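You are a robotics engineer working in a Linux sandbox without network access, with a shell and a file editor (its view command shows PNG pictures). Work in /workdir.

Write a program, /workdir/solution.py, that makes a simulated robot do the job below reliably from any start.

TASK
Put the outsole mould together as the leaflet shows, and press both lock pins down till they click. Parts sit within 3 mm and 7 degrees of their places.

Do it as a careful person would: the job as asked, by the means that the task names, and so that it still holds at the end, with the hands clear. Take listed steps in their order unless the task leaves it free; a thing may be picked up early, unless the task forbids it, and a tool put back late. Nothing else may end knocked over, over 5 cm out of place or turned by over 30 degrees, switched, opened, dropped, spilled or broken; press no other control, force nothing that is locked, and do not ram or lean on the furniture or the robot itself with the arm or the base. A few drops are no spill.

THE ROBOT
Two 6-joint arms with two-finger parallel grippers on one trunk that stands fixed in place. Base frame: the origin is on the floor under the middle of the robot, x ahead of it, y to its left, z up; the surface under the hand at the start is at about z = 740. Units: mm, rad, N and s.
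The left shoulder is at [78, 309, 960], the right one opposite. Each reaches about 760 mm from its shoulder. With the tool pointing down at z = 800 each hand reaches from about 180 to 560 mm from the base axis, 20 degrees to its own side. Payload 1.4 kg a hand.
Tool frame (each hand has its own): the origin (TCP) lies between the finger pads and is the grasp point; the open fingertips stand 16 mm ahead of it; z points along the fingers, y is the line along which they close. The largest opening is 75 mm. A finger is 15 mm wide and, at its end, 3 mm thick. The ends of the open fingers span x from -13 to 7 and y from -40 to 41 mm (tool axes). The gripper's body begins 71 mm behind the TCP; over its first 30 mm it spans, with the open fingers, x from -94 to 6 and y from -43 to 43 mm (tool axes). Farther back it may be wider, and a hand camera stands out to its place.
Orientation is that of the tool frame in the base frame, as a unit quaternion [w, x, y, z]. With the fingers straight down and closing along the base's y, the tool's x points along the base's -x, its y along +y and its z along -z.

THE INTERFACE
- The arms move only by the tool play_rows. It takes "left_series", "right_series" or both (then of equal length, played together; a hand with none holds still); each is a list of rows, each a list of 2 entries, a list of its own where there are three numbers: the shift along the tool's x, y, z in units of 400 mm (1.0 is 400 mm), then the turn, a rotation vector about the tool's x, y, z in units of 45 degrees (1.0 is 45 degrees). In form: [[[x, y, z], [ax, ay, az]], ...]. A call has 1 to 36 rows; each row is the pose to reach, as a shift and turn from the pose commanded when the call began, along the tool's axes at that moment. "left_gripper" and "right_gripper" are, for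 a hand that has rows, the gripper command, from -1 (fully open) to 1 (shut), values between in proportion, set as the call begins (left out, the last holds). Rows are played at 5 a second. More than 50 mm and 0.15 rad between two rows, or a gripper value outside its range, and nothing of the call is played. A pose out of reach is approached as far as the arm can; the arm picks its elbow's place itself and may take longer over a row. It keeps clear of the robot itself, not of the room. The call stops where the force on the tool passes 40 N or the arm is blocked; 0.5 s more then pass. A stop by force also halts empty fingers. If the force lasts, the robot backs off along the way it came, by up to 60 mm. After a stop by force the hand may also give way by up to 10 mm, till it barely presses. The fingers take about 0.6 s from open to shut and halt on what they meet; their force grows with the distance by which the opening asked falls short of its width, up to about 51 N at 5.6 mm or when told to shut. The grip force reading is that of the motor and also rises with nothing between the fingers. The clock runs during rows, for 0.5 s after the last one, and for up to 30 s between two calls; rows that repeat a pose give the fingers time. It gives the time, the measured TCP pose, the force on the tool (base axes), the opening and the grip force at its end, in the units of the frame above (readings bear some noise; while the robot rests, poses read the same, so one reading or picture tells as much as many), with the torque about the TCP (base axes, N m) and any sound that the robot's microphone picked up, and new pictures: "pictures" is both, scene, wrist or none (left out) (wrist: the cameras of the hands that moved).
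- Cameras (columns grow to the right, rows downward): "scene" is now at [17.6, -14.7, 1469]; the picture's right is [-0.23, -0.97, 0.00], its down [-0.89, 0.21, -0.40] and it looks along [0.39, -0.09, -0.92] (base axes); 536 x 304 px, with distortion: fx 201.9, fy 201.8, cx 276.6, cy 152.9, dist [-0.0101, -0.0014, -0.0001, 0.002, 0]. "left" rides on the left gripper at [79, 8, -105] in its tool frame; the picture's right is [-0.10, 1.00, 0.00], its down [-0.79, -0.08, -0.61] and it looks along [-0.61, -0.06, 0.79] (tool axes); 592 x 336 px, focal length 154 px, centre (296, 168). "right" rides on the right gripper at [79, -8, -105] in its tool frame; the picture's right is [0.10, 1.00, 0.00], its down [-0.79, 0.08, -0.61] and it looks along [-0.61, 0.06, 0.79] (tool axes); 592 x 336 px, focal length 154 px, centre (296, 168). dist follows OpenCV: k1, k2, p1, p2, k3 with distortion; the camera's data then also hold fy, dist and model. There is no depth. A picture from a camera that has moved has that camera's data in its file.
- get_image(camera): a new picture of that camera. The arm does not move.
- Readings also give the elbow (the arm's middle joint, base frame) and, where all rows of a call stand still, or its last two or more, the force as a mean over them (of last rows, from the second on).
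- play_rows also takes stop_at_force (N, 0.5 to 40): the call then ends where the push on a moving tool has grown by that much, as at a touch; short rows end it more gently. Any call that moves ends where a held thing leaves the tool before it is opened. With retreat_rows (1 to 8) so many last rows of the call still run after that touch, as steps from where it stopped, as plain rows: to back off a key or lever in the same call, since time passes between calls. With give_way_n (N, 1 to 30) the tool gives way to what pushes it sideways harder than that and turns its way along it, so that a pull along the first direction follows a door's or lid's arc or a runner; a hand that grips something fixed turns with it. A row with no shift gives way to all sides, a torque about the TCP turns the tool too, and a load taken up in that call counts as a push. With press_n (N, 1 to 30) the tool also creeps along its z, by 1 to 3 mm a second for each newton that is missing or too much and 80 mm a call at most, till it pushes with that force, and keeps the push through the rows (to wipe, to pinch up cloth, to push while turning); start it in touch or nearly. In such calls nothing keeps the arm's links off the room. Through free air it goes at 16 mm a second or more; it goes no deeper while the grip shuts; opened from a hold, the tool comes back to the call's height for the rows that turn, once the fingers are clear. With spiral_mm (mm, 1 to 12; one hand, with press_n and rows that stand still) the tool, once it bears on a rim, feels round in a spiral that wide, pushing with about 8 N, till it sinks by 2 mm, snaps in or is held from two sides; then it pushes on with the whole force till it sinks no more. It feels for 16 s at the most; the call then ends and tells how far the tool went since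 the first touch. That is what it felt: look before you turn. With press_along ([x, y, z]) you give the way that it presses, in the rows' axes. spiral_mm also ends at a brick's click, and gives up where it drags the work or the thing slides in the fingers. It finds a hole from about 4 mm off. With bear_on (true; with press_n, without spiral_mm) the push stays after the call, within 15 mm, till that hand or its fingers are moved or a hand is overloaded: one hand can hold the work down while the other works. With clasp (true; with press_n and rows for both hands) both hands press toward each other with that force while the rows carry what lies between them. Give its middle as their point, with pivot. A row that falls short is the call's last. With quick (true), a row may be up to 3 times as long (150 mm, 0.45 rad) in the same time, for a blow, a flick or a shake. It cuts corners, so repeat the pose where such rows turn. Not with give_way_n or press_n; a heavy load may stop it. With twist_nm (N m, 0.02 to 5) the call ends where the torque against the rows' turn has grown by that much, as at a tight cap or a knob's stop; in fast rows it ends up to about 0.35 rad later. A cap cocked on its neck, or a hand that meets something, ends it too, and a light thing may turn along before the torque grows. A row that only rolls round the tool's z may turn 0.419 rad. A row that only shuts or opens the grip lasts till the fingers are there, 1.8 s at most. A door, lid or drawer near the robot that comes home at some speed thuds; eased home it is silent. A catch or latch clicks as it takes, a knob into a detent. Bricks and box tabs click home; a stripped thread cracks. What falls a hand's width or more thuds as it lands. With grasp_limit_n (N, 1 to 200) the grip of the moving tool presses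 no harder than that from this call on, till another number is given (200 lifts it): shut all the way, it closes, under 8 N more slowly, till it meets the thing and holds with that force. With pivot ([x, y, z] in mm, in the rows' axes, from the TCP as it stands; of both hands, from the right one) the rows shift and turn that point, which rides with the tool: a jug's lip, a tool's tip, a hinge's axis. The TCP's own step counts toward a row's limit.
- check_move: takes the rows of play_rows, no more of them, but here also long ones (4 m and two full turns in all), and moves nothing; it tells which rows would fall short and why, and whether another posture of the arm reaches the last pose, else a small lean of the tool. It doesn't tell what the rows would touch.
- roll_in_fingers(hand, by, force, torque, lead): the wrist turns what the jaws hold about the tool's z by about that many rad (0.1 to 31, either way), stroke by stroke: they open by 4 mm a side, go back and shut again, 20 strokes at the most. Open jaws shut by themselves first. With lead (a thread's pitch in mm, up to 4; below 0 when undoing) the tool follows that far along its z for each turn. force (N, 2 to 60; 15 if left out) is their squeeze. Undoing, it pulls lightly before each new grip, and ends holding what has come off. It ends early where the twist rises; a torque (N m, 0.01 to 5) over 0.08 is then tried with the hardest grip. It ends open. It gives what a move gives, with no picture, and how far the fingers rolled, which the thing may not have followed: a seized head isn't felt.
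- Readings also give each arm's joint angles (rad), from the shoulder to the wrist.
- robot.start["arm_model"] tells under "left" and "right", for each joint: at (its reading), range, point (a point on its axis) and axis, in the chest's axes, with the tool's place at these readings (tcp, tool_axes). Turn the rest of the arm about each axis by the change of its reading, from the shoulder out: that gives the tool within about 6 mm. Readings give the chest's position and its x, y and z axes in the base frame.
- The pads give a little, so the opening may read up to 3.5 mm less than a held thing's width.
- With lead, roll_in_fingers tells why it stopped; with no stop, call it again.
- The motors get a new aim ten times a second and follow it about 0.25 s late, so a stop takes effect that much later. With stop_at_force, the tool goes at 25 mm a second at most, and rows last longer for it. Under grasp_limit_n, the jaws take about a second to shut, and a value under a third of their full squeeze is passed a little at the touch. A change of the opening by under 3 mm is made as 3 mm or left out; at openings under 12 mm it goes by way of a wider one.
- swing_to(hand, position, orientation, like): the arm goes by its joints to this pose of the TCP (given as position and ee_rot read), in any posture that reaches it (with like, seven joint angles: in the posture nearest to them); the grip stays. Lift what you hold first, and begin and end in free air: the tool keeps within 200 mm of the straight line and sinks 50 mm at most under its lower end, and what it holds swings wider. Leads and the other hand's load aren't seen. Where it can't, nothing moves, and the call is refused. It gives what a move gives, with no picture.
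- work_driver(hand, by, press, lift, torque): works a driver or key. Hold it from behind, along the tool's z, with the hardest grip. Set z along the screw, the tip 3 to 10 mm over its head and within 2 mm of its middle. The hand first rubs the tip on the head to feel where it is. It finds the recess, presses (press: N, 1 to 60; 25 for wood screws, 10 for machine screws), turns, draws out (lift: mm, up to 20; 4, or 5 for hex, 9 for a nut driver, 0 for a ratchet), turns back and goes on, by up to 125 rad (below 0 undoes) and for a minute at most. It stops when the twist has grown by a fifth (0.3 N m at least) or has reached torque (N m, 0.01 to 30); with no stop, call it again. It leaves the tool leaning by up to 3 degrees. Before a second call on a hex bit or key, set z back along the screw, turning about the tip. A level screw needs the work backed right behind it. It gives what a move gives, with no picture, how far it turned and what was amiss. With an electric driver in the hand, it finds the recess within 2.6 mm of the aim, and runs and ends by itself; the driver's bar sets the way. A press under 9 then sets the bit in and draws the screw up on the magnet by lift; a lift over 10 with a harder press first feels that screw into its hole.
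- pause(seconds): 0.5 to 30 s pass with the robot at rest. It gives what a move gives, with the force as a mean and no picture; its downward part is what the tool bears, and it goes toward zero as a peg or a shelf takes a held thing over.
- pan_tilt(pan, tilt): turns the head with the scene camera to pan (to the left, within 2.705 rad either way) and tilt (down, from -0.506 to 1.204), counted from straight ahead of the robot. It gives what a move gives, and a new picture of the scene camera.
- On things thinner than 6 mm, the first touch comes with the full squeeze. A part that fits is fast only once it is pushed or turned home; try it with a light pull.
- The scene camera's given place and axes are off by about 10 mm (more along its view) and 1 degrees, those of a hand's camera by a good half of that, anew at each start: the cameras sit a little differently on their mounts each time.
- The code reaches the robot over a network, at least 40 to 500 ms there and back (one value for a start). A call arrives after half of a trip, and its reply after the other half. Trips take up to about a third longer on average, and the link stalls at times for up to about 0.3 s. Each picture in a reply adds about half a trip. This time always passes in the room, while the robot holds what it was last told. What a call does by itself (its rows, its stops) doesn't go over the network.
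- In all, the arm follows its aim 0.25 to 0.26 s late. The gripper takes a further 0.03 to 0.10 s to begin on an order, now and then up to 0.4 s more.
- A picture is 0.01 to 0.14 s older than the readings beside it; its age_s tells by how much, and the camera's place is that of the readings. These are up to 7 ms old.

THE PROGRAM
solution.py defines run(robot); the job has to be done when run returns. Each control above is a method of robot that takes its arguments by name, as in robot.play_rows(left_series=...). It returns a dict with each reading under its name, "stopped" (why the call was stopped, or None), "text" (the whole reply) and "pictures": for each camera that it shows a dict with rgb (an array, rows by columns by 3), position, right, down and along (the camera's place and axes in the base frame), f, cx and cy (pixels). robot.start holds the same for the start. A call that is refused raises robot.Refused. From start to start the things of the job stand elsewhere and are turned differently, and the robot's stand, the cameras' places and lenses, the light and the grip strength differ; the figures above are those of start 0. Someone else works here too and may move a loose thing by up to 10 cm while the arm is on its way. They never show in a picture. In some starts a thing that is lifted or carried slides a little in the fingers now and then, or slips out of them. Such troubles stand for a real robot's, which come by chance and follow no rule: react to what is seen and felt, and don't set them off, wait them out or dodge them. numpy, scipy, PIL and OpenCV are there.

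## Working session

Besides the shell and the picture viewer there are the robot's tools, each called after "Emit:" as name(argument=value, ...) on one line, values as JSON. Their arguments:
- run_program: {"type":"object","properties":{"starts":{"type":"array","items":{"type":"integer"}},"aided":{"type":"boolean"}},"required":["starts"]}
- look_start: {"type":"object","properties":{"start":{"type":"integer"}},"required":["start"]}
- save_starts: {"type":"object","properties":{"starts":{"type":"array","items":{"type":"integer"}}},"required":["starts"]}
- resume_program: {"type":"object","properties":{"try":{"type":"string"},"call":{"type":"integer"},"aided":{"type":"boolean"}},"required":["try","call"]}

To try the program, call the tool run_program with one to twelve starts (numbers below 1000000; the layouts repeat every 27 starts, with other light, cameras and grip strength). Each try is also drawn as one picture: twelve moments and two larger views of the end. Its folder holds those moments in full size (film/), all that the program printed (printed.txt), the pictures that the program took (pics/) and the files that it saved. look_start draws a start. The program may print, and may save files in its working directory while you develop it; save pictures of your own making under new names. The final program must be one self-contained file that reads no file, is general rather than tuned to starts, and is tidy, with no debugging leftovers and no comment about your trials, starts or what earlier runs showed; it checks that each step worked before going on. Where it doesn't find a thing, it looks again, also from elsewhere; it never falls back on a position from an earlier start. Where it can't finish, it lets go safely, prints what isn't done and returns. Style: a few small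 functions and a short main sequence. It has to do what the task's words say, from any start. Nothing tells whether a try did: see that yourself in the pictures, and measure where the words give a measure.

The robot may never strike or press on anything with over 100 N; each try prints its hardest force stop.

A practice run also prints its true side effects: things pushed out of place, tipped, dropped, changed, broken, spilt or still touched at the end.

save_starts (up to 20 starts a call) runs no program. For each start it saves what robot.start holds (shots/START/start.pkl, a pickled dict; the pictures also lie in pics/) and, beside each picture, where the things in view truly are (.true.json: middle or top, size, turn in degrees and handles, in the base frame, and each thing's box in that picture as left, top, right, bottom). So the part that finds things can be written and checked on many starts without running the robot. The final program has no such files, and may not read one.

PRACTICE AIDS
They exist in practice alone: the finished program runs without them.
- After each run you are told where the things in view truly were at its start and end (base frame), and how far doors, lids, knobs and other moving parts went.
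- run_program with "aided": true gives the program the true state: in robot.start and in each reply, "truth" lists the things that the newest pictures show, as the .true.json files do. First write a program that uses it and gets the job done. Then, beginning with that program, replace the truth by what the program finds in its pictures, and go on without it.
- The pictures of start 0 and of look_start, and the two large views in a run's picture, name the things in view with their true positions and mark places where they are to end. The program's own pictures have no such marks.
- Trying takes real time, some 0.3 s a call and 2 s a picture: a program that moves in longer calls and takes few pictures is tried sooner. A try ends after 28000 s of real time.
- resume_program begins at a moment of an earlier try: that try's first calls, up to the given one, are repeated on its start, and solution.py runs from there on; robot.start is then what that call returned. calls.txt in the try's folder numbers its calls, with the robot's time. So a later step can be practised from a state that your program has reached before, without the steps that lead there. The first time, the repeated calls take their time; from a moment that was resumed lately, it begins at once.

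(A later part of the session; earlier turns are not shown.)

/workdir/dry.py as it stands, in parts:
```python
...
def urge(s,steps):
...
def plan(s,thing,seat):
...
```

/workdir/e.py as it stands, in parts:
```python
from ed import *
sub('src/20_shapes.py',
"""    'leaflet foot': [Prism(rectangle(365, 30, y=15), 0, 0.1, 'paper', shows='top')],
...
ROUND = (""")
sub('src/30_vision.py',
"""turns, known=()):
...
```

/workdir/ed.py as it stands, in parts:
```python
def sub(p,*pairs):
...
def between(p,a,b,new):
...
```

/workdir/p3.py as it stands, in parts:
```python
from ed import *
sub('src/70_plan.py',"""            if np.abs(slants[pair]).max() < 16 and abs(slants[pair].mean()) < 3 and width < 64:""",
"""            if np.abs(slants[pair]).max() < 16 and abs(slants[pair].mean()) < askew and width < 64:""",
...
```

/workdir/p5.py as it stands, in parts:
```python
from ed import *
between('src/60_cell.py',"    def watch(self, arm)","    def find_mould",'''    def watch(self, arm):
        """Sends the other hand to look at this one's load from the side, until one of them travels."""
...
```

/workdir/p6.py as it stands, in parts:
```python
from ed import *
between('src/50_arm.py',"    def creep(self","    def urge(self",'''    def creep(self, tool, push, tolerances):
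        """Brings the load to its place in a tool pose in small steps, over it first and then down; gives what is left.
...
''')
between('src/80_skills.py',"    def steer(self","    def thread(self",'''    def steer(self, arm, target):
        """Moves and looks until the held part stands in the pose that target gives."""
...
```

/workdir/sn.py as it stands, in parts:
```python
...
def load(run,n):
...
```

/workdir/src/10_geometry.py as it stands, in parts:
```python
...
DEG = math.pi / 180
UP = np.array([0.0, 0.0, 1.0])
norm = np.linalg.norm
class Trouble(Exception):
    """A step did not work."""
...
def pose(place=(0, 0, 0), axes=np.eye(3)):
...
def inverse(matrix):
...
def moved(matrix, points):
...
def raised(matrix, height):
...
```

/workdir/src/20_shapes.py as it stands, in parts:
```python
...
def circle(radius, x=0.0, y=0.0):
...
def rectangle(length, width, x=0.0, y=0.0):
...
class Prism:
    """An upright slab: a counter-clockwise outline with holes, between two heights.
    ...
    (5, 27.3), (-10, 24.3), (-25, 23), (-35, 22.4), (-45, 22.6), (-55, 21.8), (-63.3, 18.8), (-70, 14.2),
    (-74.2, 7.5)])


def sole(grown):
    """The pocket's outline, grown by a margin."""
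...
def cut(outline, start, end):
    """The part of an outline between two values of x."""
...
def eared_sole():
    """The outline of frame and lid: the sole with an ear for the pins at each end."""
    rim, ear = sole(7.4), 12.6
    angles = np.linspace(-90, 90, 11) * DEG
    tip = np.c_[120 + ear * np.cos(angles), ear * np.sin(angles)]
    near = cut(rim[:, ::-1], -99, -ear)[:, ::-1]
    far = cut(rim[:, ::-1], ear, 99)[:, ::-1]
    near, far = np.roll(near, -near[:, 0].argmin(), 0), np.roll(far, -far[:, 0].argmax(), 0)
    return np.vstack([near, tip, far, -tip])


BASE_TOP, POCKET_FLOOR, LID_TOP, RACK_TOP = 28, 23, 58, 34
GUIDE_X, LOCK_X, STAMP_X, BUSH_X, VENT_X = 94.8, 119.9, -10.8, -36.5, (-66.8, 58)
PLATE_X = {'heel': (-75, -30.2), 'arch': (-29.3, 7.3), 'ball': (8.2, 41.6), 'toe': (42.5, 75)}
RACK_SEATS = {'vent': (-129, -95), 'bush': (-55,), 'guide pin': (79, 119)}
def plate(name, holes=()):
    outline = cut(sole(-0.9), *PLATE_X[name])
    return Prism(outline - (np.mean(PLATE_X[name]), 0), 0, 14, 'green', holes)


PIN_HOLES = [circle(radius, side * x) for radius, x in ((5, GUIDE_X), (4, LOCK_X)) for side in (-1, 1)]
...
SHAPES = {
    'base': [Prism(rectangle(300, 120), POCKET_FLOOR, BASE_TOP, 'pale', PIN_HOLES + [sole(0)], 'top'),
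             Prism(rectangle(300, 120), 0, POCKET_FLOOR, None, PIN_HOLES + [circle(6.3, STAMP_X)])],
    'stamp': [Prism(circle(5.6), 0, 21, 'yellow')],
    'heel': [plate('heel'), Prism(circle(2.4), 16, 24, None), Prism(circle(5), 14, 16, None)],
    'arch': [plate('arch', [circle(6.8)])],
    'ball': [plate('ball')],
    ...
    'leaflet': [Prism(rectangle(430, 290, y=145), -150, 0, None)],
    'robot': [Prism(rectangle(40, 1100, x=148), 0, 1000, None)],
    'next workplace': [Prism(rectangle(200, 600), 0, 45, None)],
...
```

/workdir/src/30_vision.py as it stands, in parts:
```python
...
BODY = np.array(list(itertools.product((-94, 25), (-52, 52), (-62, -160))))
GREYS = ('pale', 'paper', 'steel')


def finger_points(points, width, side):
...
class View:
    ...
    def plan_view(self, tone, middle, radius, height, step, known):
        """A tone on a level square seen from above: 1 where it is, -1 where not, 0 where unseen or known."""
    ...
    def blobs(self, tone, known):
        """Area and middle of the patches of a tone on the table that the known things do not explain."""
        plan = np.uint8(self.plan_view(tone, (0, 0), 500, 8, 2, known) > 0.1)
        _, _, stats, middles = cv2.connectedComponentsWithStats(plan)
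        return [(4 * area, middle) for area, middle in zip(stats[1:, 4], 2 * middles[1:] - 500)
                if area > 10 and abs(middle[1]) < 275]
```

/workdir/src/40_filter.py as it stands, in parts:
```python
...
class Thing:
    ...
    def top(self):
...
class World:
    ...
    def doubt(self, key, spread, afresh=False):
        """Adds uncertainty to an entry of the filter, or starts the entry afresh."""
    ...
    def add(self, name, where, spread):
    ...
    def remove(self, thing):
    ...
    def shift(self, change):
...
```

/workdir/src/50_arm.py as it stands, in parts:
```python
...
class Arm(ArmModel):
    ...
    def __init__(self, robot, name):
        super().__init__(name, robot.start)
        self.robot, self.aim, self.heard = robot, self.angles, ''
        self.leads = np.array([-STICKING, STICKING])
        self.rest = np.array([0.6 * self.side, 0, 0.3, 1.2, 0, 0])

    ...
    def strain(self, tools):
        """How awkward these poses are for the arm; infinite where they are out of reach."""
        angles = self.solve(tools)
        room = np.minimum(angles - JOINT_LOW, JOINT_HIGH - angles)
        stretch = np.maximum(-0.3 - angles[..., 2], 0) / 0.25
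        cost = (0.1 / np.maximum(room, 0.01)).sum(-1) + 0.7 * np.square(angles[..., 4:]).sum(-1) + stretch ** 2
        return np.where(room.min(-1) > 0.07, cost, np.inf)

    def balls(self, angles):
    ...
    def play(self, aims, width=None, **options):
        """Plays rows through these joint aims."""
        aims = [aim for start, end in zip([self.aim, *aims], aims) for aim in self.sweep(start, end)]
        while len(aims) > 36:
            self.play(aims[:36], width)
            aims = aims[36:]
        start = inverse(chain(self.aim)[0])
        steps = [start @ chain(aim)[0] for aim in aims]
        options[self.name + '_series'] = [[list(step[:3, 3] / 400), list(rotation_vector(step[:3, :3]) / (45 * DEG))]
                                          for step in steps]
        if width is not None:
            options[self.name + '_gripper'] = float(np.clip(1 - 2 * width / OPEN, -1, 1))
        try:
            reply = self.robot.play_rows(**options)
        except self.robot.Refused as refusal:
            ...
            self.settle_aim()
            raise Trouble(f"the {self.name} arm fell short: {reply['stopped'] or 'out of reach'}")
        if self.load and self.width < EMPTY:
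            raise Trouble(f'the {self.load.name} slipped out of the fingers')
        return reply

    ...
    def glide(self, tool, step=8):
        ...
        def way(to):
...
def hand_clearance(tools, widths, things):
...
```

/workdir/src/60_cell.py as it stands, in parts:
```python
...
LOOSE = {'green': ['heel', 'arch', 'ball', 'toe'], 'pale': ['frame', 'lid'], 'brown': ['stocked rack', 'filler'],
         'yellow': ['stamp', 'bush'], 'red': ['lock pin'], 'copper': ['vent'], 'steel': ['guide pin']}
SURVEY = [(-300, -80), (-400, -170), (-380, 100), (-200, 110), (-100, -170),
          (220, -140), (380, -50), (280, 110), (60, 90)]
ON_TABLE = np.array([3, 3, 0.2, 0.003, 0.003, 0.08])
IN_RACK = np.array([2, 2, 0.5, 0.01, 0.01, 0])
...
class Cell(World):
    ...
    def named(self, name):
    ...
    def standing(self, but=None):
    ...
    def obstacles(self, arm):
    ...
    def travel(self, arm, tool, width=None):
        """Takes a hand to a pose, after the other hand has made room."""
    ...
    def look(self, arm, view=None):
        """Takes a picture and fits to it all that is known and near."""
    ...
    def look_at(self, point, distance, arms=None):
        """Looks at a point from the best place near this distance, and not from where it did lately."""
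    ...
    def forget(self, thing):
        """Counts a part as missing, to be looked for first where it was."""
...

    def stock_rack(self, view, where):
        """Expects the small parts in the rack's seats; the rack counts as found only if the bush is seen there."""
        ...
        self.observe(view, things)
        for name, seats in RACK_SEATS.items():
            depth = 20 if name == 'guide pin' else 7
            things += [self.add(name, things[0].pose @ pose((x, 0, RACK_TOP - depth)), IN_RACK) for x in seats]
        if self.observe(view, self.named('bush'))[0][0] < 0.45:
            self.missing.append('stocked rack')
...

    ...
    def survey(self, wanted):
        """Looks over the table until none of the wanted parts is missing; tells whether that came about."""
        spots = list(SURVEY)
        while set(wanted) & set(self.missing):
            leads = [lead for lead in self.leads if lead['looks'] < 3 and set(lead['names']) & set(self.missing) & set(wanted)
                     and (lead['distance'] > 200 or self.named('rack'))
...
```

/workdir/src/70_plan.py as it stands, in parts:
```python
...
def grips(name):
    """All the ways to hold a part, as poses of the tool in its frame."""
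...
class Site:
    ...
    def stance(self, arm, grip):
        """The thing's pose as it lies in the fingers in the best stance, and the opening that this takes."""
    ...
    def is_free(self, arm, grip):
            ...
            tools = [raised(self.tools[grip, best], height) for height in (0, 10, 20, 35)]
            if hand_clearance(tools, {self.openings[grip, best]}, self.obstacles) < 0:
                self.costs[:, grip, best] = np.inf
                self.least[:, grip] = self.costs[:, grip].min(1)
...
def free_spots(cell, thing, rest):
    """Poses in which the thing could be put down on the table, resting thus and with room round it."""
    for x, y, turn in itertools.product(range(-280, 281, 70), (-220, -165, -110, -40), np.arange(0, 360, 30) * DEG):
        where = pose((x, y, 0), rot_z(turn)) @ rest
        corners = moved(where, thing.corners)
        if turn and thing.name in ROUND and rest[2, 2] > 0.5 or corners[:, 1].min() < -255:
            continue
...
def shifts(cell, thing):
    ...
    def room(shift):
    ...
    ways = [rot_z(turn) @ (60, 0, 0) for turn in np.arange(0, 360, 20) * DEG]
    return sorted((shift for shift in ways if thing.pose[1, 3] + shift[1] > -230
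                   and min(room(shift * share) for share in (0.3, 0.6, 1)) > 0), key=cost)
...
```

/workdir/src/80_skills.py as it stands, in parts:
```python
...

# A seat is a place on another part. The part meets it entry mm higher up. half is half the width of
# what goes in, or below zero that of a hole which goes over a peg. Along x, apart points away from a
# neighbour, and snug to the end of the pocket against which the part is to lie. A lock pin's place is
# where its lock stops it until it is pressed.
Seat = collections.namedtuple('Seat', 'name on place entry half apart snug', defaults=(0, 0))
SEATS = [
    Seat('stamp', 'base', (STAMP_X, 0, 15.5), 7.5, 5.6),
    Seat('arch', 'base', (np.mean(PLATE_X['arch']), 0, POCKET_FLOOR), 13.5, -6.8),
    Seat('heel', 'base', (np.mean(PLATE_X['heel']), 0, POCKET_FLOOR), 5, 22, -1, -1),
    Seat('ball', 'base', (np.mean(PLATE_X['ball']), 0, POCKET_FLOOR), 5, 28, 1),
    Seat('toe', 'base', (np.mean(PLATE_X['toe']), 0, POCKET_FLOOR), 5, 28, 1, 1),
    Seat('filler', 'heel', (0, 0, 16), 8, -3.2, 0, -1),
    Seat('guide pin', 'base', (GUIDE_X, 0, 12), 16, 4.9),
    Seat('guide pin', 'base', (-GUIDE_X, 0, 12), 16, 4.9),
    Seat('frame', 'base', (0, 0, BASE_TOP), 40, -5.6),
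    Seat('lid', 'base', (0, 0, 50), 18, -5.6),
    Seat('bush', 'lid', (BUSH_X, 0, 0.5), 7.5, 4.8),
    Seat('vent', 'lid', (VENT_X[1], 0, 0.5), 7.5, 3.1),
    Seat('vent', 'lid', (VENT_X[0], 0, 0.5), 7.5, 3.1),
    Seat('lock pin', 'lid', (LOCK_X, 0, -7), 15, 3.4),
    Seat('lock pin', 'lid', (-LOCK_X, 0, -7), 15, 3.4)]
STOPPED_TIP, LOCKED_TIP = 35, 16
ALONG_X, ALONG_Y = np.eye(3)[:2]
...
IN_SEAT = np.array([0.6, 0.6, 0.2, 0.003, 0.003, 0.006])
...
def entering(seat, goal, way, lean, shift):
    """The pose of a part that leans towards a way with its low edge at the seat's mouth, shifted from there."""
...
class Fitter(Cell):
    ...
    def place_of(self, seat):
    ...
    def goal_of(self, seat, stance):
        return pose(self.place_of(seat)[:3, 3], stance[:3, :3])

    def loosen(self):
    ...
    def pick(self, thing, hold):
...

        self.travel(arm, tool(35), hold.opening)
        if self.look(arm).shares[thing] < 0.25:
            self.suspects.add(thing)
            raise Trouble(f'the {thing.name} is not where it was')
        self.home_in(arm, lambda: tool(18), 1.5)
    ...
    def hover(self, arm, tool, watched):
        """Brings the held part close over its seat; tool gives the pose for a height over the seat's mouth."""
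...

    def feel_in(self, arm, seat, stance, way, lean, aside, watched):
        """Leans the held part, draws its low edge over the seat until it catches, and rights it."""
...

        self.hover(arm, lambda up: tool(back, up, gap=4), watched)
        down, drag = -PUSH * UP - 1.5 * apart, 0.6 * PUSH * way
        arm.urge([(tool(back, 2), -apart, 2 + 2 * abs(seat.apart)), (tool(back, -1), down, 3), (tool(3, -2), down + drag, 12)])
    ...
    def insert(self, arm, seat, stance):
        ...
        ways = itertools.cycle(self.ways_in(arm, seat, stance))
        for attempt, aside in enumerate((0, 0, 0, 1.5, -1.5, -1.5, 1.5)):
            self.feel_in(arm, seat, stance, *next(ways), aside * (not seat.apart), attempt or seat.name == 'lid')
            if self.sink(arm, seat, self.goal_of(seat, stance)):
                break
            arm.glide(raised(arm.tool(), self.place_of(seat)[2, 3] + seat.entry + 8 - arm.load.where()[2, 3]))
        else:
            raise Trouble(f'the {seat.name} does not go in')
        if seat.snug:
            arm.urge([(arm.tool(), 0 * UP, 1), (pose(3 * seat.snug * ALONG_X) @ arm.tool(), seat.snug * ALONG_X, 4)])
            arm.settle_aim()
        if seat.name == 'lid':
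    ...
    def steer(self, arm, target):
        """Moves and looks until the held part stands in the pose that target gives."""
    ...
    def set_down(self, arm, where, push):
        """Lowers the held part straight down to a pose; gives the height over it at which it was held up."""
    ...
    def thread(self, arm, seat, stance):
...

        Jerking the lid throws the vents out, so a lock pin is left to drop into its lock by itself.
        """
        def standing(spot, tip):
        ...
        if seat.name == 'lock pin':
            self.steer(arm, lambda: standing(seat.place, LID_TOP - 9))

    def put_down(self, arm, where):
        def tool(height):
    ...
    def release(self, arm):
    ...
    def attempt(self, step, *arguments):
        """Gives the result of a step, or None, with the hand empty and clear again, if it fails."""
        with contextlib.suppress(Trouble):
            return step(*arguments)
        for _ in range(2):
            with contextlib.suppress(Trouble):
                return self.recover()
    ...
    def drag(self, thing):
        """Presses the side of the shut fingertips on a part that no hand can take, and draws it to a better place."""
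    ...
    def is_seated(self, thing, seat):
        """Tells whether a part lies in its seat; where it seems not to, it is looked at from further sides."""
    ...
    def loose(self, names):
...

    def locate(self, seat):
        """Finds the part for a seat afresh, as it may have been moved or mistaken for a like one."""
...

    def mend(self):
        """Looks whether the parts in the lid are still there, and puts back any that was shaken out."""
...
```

```bash
cd /workdir; python3 - <<'E'
from ed import *
import numpy as np
sub('src/20_shapes.py',
"""    (-74.2, 7.5)])
""","""    (-74.2, 7.5)]) * 0.993
""",
"rim, ear = sole(7.4), 12.6","rim, ear = sole(7.3), 12.6",
"np.c_[120 + ear * np.cos(angles)","np.c_[119.3 + ear * np.cos(angles)",
"GUIDE_X, LOCK_X, STAMP_X, BUSH_X, VENT_X = 94.8, 119.9, -10.8, -36.5, (-66.8, 58)",
"GUIDE_X, LOCK_X, BUSH_X, VENT_X, STAMP_AT = 94, 119, -36, (-66, 58), (-10.3, 1.1)",
"PLATE_X = {'heel': (-75, -30.2), 'arch': (-29.3, 7.3), 'ball': (8.2, 41.6), 'toe': (42.5, 75)}",
"PLATE_X = {'heel': (-74.7, -30.2), 'arch': (-29.5, 7.2), 'ball': (7.9, 41.5), 'toe': (42.2, 74.7)}",
"outline = cut(sole(-0.9), *PLATE_X[name])","outline = cut(sole(-0.7), *PLATE_X[name])",
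"Prism(rectangle(300, 120), POCKET_FLOOR","Prism(rectangle(297.8, 119.3), POCKET_FLOOR",
"Prism(rectangle(300, 120), 0, POCKET_FLOOR, None, PIN_HOLES + [circle(6.3, STAMP_X)])","Prism(rectangle(297.8, 119.3), 0, POCKET_FLOOR, None, PIN_HOLES + [circle(6.3, *STAMP_AT)])",
"'arch': [plate('arch', [circle(6.8)])]","'arch': [plate('arch', [circle(6.8, 0.8, 1.1)])]",
"'robot': [Prism(rectangle(40, 1100, x=148), 0, 1000, None)],",
"'robot': [Prism(rectangle(100, 960, x=142), 0, 868, None)] + [Prism(circle(72, 60, y), 0, 1050, None) for y in (-300, 300)],",
)
sub('src/50_arm.py',
"self.robot, self.aim, self.heard = robot, self.angles, ''","self.robot, self.aim, self.heard, self.failures = robot, self.angles, '', []",
'''        """How awkward these poses are for the arm; infinite where they are out of reach."""''',
'''        """How awkward these poses are for the arm, or how like one that failed; infinite out of reach."""''',
"""        return np.where(room.min(-1) > 0.07, cost, np.inf)
""","""        cost += sum(10 * np.exp(-np.square(angles - failure).sum(-1) / 0.15) for failure in self.failures)
        return np.where(room.min(-1) > 0.07, cost, np.inf)
""",
"""            raise Trouble(f"the {self.name} arm fell short: {reply['stopped'] or 'out of reach'}")
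""","""            if reply['stopped'] or np.abs(self.angles - aims[-1]).max() > 0.04:
                raise Trouble(f"the {self.name} arm fell short: {reply['stopped'] or 'out of reach'}")
""")
sub('src/30_vision.py',
"""        plan = np.uint8(self.plan_view(tone, (0, 0), 500, 8, 2, known) > 0.1)
        _, _, stats, middles = cv2.connectedComponentsWithStats(plan)
        return [(4 * area, middle) for area, middle in zip(stats[1:, 4], 2 * middles[1:] - 500)
                if area > 10 and abs(middle[1]) < 275]
""","""        plan = np.uint8(self.plan_view(tone, (0, 0), 500, 8, 2, known) > 0.1)
        _, _, stats, middles = cv2.connectedComponentsWithStats(plan)
        return [(4 * area, middle) for area, middle in zip(stats[1:, 4], 2 * middles[1:] - 500)
                if area > 10 and middle[0] < TABLE_END and TABLE_FRONT < middle[1] < 275
                and norm(middle - self.camera[:2, 3]) < 430]
""",
"GREYS = ('pale', 'paper', 'steel')\n","GREYS = ('pale', 'paper', 'steel')\nTABLE_FRONT, TABLE_END = -240, 488\n")
sub('src/60_cell.py',
"(220, -140), (380, -50), (280, 110), (60, 90)]","(220, -140), (380, -50), (280, 110), (70, 68), (-70, 68)]",
"""    def stock_rack(self, view, where):""",'''    def rack_places(self, name):
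        depth = 20 if name == 'guide pin' else 7
        return [self.named('rack')[0].pose @ pose((x, 0, RACK_TOP - depth)) for x in RACK_SEATS.get(name, ())]

    def stock_rack(self, view, where):''',
"""        for name, seats in RACK_SEATS.items():
            depth = 20 if name == 'guide pin' else 7
            things += [self.add(name, things[0].pose @ pose((x, 0, RACK_TOP - depth)), IN_RACK) for x in seats]
""","""        things += [self.add(name, place, IN_RACK) for name in RACK_SEATS for place in self.rack_places(name)]
""",
"""        while set(wanted) & set(self.missing):
            leads = [""","""        for _ in range(50):
            if not set(wanted) & set(self.missing):
                break
            leads = [""",
"if lead['looks'] < 3 and set(","if lead['looks'] < (2 if spots else 3) and set(")
sub('src/70_plan.py',
"""            if hand_clearance(tools, {self.openings[grip, best]}, self.obstacles) < 0:
""","""            if (hand_clearance(tools, {self.openings[grip, best]}, self.obstacles) < 0
                    or hand_clearance(tools[:1], {self.grips.widths[grip] - 1}, self.obstacles[:-1]) < 0):
""",
"(-220, -165, -110, -40)","(-205, -160, -110, -40)","corners[:, 1].min() < -255","corners[:, 1].min() < TABLE_FRONT + 5",
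"thing.pose[1, 3] + shift[1] > -230","thing.pose[1, 3] + shift[1] > TABLE_FRONT + 30")
between('src/80_skills.py',"# A seat is a place","STOPPED_TIP,",'''# A seat is a place on another part. The part meets it entry mm higher up. half is half the width of
# what goes in, or below zero that of a hole which goes over a peg. Along x, apart points away from a
# neighbour, and snug to the end of the pocket against which the part is to lie; it may be lowered short
# of its place by so many mm. A lock pin's place is where its lock stops it until it is pressed.
Seat = collections.namedtuple('Seat', 'name on place entry half apart snug short', defaults=(0, 0, 0))
SEATS = [
    Seat('stamp', 'base', (*STAMP_AT, 15.5), 7.5, 5.6),
    Seat('arch', 'base', (np.mean(PLATE_X['arch']), 0, POCKET_FLOOR), 13.5, -6.8),
    Seat('heel', 'base', (np.mean(PLATE_X['heel']), 0, POCKET_FLOOR), 5, 22, apart=-1, snug=-1),
    Seat('toe', 'base', (np.mean(PLATE_X['toe']), 0, POCKET_FLOOR), 5, 28, snug=1, short=4),
    Seat('ball', 'base', (np.mean(PLATE_X['ball']), 0, POCKET_FLOOR), 5, 28, apart=1),
    Seat('filler', 'heel', (0, 0, 16), 8, -3.2, snug=-1),
    Seat('guide pin', 'base', (GUIDE_X, 0, 12), 16, 4.9),
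    Seat('guide pin', 'base', (-GUIDE_X, 0, 12), 16, 4.9),
    Seat('frame', 'base', (0, 0, BASE_TOP), 40, -5.6),
    Seat('lid', 'base', (0, 0, 50), 18, -5.6),
    Seat('bush', 'lid', (BUSH_X, 0, 0.5), 7.5, 4.8),
    Seat('vent', 'lid', (VENT_X[1], 0, 0.5), 7.5, 3.1),
    Seat('vent', 'lid', (VENT_X[0], 0, 0.5), 7.5, 3.1),
    Seat('lock pin', 'lid', (LOCK_X, 0, -7), 15, 3.4),
    Seat('lock pin', 'lid', (-LOCK_X, 0, -7), 15, 3.4)]
''')
sub('src/80_skills.py',
"        return pose(self.place_of(seat)[:3, 3], stance[:3, :3])\n","        return pose(self.place_of(seat)[:3, 3] - seat.short * seat.snug * ALONG_X, stance[:3, :3])\n",
"""        self.travel(arm, tool(35), hold.opening)
        if self.look(arm).shares[thing] < 0.25:
            self.suspects.add(thing)
""","""        doubted = thing in self.suspects
        self.travel(arm, tool(35), hold.opening)
        if self.look(arm).shares[thing] < 0.25:
            self.suspects.add(thing)
            self.fallen |= {thing.name} if doubted else set()
""",
"""    def feel_in(self, arm, seat, stance, way, lean, aside, watched):""",'''    def slip_between(self, arm, seat, stance, shift, watched):
        """Tips the held plate, lays its low edge against one neighbour, and rights it between the two."""
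        slot, side = seat._replace(entry=arm.load.prisms[0].top, half=arm.load.extent[0]), -seat.apart * ALONG_X

        def tool(gap, up, lean=12 * DEG):
            where = entering(slot, self.goal_of(seat, stance), side, lean, shift - gap * side + up * UP)
            return where @ inverse(arm.load.pose)

        self.hover(arm, lambda up: tool(5, up), watched)
        arm.urge([(tool(5, -3.5), 0 * UP, 3), (tool(-1, -3.5), 1.5 * side, 5), (tool(-1, -4, 0), 1.5 * side, 6)])

    def feel_in(self, arm, seat, stance, way, lean, aside, watched):''',
"""        self.hover(arm, lambda up: tool(back, up, gap=4), watched)
""","""        if seat.name == 'ball':
            self.slip_between(arm, seat, stance, back * way, watched)
        else:
            self.hover(arm, lambda up: tool(back, up, gap=4), watched)
""",
"""        for attempt, aside in enumerate((0, 0, 0, 1.5, -1.5, -1.5, 1.5)):
            self.feel_in(arm, seat, stance, *next(ways), aside * (not seat.apart), attempt or seat.name == 'lid')
""","""        for attempt, aside in enumerate((0, 0, 0, 0) if seat.apart else (0, 0, 0, 1.5, -1.5, -1.5, 1.5)):
            self.feel_in(arm, seat, stance, *next(ways), aside, attempt or seat.name == 'lid')
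""",
"""            arm.glide(raised(arm.tool(), self.place_of(seat)[2, 3] + seat.entry + 8 - arm.load.where()[2, 3]))
""","""            arm.glide(raised(arm.tool(), self.place_of(seat)[2, 3] + seat.entry + 13 - arm.load.where()[2, 3]))
            if seat.name == 'ball' and attempt != 1:
                seat = seat._replace(apart=-seat.apart)
""",
"""            arm.urge([(arm.tool(), 0 * UP, 1), (pose(3 * seat.snug * ALONG_X) @ arm.tool(), seat.snug * ALONG_X, 4)])
""","""            snug = pose((3 + seat.short) * seat.snug * ALONG_X) @ arm.tool()
            arm.urge([(arm.tool(), 0 * UP, 1), (snug, seat.snug * (1 + seat.short / 4) * ALONG_X, 4 + seat.short)])
""",
"""        Jerking the lid throws the vents out, so a lock pin is left to drop into its lock by itself.
""","""        Jerking the lid throws the vents out, so a lock pin is eased into its lock before it is let go.
""",
"""            self.steer(arm, lambda: standing(seat.place, LID_TOP - 9))
""","""            self.steer(arm, lambda: standing(seat.place, LID_TOP - 9))
            self.set_down(arm, standing(seat.place, CAUGHT_TIP), 2.5)
""",
"STOPPED_TIP, LOCKED_TIP = 35, 16","CAUGHT_TIP, STOPPED_TIP, LOCKED_TIP = 41, 35, 16",
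"""            return step(*arguments)
        for _""","""            return step(*arguments)
        self.arm.failures.append(self.arm.angles)
        for _""")
between('src/80_skills.py',"    def locate(self","    def mend(self",'''    def search_seats(self, name):
        """Looks whether a part that fell has gone into a seat for its kind, in the rack or in the mould."""
        for where in self.rack_places(name) + [self.place_of(seat) for seat in SEATS if seat.name == name]:
            if name in self.missing and all(norm((thing.pose - where)[:2, 3]) > 10 for thing in self.named(name)):
                thing = self.add(name, where, IN_RACK)
                if self.look_at(thing.top(), 140 + thing.extent[0] / 2).shares[thing] > 0.45:
                    self.missing.remove(name)
                else:
                    self.remove(thing)

    def locate(self, seat):
        """Finds the part for a seat afresh, as it may have been moved or mistaken for a like one."""
        def nearest():
            return min(self.loose([seat.name]), key=lambda thing: norm(thing.pose[:2, 3] - self.place_of(seat)[:2, 3]))

        doubtful, wanted = self.suspects | ({nearest()} if self.loose([seat.name]) else set()), [seat.name]
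        for thing in self.loose([seat.name for seat in SEATS]):
            on_table = moved(thing.pose, thing.corners)[:, 2].min() < 5
            if thing in doubtful and on_table or thing in self.suspects and thing.name == seat.name in self.fallen:
                self.forget(thing)
                wanted.append(thing.name)
        for _ in range(3):
            if seat.name in self.fallen:
                self.search_seats(seat.name)
            self.survey(wanted)
            if self.loose([seat.name]):
                return nearest()
            wanted = [seat.name]
            for thing in self.loose(LOOSE['green'] if seat.name in LOOSE['green'] else []):
                self.forget(thing)
        raise Trouble(f'the {seat.name} is not to be found')

    def carry(self, thing, seat):
        """Takes a part to its seat, or one leg of the way."""
        hold = self.plan(thing, seat)
        if not hold:
            return self.drag(thing)
        self.pick(thing, hold)
        if hold.seat:
            (self.thread if seat.on == 'lid' else self.insert)(hold.arm, hold.seat, hold.goal)
        else:
            self.put_down(hold.arm, hold.goal)
        self.release(hold.arm)

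    def accept(self, thing, seat):
        """Counts a part as fitted if it is seen to lie in its seat."""
        if norm((thing.pose - self.place_of(seat))[:2, 3]) < 15 and self.is_seated(thing, seat):
            self.fitted[seat] = thing
            if seat.name != 'lock pin':
                thing.pose = self.place_of(seat)
                self.doubt(thing, IN_SEAT, afresh=True)

    def bring(self, seat):
        thing = self.locate(seat)
        self.accept(thing, seat)
        if seat not in self.fitted:
            self.carry(thing, seat)
            self.accept(thing, seat)

    def fit(self, seat):
        for arm in self.arms:
            arm.failures = []
        for _ in range(10):
            self.attempt(self.bring, seat)
            if seat in self.fitted:
                return
        raise Trouble(f'the {seat.name} is not in its place')

''')
E
grep -n "STAMP_X" -r src dev/hook.py dry.py core.py; cat core.py; cat par.sh; (time python3 dry.py "heel toe ball arch stamp filler" 0 1 2 3 4 5 6 7 8 9) 2>&1 | cut -c1-260 & (python3 dry.py "heel toe ball arch stamp filler" 10 11 12 13 14 15 16 17 18 19 > v/d2.txt 2>&1); wait; cut -c1-260 v/d2.txt
```

```text
import glob,pickle,sys,time
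for f in sorted(glob.glob('/workdir/src/*.py')): exec(compile(open(f).read(),f,'exec'))
from mont import mont
np.set_printoptions(precision=2,suppress=True,linewidth=190)
def drawview(world,view,things,scale=2,gain=1.3,meas=False):
    im=cv2.resize(np.clip(view.rgb[...,::-1]*gain,0,255).astype(np.uint8),None,fx=scale,fy=scale,interpolation=cv2.INTER_CUBIC)
    for t in things:
        rows,tones=world.visible_edges(view,t) if t else world.finger_edges(view)
        if not len(rows): continue
        px=view.pixels(rows[:,0]); r,n,o,c,s=world.measure(view,t,world.covariance,0)
        for (x,y),oo,cc in zip(px,o,c):
            cv2.circle(im,(int(((x+.5)*scale-.5)*16),int(((y+.5)*scale-.5)*16)),12,(0,255,0) if cc>.3 and abs(oo)<1 else (0,0,255),-1,cv2.LINE_AA,4)
    return im
def robot2world(B): return pose((0,0,-740),rot_z(90*DEG))@pose((-B[0],-B[1]-12,0))
#!/bin/bash
# par.sh runs variant...
export OMP_NUM_THREADS=1 OPENBLAS_NUM_THREADS=1; R=$1; shift
printf '%s\0' "$@" | xargs -0 -P2 -I{} sh -c 'python3 /workdir/replay.py "$0" "$1" 2>&1 | tail -4' $R {}
0 [547 -89] arc r25/25c7 L12 | hee r30/30c16>[210 -40] r35/35c10 | toe r20/20c7 | bal r25/25c9 q-0.9 | fil r30/30c5 q-1.1
1 [547 -89] arc r45/45c11 q-1.1 | hee r35/35c9 | toe r25/25c6 | bal r-15/-15c10 q-0.9 | fil r30/30c5 q-1.1
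2 [497 110] sta r40/40c6 L12 q-1.0 | arc r45/45c9 L12 q-1.1 | hee r0/0c10>[ 140 -205](13s) l-5/-5c6 q-1.0 | toe l35/35c7 | bal r40/40c11 hit-10 hit-8 q-1.1 | fil r45/45c8 L12 q-1.1
3 [597 -89] sta r35/35c5 q-1.0 | arc r35/35c7 L12 | hee r45/45c16(7s) L5 q-0.9 | toe r35/35c16>[280 -39] r30/30c6 | bal r-5/-5c17>[ 280 -160](23s) r45/45c12 q-0.9 | fil r40/40c6 q-0.9
4 [547 -89] sta r25/25c4 | arc r25/25c4 L12 | hee r35/35c9 | toe r40/40c23>[210 -40] r20/20c7 q-0.9 | bal r-15/-15c10 q-0.9 | fil r30/30c5 q-1.1
5 [497  60] arc l25/25c7 q-1.1 | hee r20/20c10>[ 140 -160](6s) l15/15c5 q-1.1 | toe r25/25c6 q-0.9 | bal r45/45c16>[ 140 -160](16s) l25/25c7 | fil r40/40c6 L12 q-1.0
6 [547 -39] arc r0/0c11>[ 280 -110] r30/30c6 L12 | hee r40/40c10 | toe r20/20c14>[210 -39] r25/25c6 | bal r-15/-15c11 hit-8 hit-8 q-1.1 | fil r35/35c6 L12 q-0.9
7 [447  10] sta r20/20c3 q-1.0 | arc r10/10c11 L12 q-1.1 | hee r45/45c15>[  70 -110] l5/5c5 q-1.1 | toe r10/10c8 | bal r10/10c7 q-1.0 | fil r25/25c4
8 [447  10] sta r20/20c4 q-1.0 | arc r20/20c6 q-1.1 | hee r25/25c8 q-1.1 | toe r10/10c5 q-1.1 | bal r35/35c8 | fil r25/25c4 q-0.9
9 [547  10] arc r45/45c11 q-1.1 | hee r45/45c13 q-1.1 | toe r25/25c8 q-1.1 | bal r40/40c10 q-0.9 | fil l30/30c5 q-0.9

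real	2m17.323s
user	2m13.425s
sys	0m1.545s
10 [547  10] arc r0/0c11>[  70 -205] l30/30c6 L12 | hee r0/0c13>[ 140 -160](7s) l35/35c9 | toe r45/45c14 q-1.1 | bal r40/40c9 q-0.9 | fil l40/40c7 q-0.9
11 [547  60] arc r0/0c9>[ 140 -205] l25/25c5 L12 | hee r45/45c27>[ -70 -110] l30/30c8 q-1.1 | toe r35/35c8 q-0.9 | bal r5/5c16>[ 210 -205](30s) l40/40c11 | fil r45/45c8 L12 q-1.1
12 [547 110] sta r50/50c8 L8 q-0.8 | arc r20/20c11>[ 140 -205] l20/20c5 L12 q-1.1 | hee r35/35c15>[  70 -205] l-10/-10c7 q-1.1 | toe l40/40c11 q-0.8 | bal l35/35c24>[ -70 -205](6s) l-20/-20c9 q-1.1 | fil r50/50c11 L8 q-1.1
13 [447  60] sta r25/25c4 q-1.0 | arc r25/25c9 L12 q-1.1 | hee r25/25c11>[ -70 -205](6s) l-5/-5c5 q-1.1 | toe r20/20c5 q-1.1 | bal r0/0c10>[ 140 -110](12s) l10/10c6 q-1.1 | fil r30/30c5 L12 q-1.1
14 [547  60] sta r40/40c7 L12 q-1.1 | arc l35/35c6 | hee r0/0c13>[ 140 -110](9s) l30/30c8 q-1.1 | toe r35/35c7 q-0.8 | bal r45/45c10 q-1.0 | fil l35/35c10 q-0.9
15 [547 -39] sta r30/30c5 q-1.1 | arc r40/40c11 q-1.1 | hee r50/50c22>[ -70 -110] l40/40c10 | toe r25/25c6 | bal r30/30c15>[210 -40](12s) r30/30c9 q-1.1 | fil r35/35c6 L12
16 [447 -89] arc r5/5c4 | hee r0/0c10 | toe r0/0c5 | bal r10/10c9 | fil r10/10c3 L12 q-1.1
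17 [497 -39] sta r20/20c3 q-1.1 | arc r20/20c5 L12 | hee r30/30c8 | toe r25/25c5 | bal r20/20c6 q-0.8 | fil r25/25c4 L12 q-1.1
18 [447 -39] sta r20/20c4 q-1.1 | arc r10/10c4 | hee l15/15c5 q-1.0 | toe l25/25c11>[   0 -205] r5/5c4 | bal r5/5c5 | fil r15/15c4 L12
19 [547  60] sta r40/40c7 L12 q-1.1 | arc r35/35c12>[ 140 -110] l25/25c5 L12 q-1.1 | toe r20/20c16>[210 -39] r35/35c7 q-1.1 | bal l35/35c13 q-0.9 | fil l20/20c4 L12
```

```bash
cd /workdir; ls; wc -l src/*.py; cat mk.sh; cat dev/full.py
```

```text
__pycache__
an.py
cal1.py
cal2.py
cal3.py
ch.py
core.py
cr.py
d1.txt
d2.txt
dev
dims.py
dry.py
e.py
ed.py
fing.py
fitbase.py
gp.py
hop.py
jl.py
kin.py
kin2.py
kk.py
launch.py
lg.sh
mk.sh
mont.py
ortho.py
p1.py
p2.py
p3.py
p4.py
p5.py
p6.py
par.sh
pics
pl.py
rect.py
replay.py
res.py
res2.py
res3.py
rp.py
runs
shots
sn.py
solution.py
src
src_bak1
src_bak2
src_bak3
src_bak4
src_bak5
start0
t1.py
t10.py
t11.py
t12.py
t13.py
t14.py
t15.py
t16.py
t17.py
t18.py
t19.py
t2.py
t20.py
t21.py
t22.py
t23.py
t24.py
t25.py
t26.py
t27.py
t3.py
t4.py
t5.py
t6.py
t7.py
t8.py
t9.py
t_body.py
t_body2.py
t_drag.py
t_gap.py
t_refit.py
tf.py
tl.py
tr.py
trk.py
v
   153 src/10_geometry.py
   176 src/20_shapes.py
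   203 src/30_vision.py
   284 src/40_filter.py
   206 src/50_arm.py
   283 src/60_cell.py
   195 src/70_plan.py
   485 src/80_skills.py
    29 src/90_main.py
  2014 total
#!/bin/bash
cd /workdir; cat src/*.py dev/hook.py "$@" > solution.py; python3 -m py_compile solution.py
main=real_run
```

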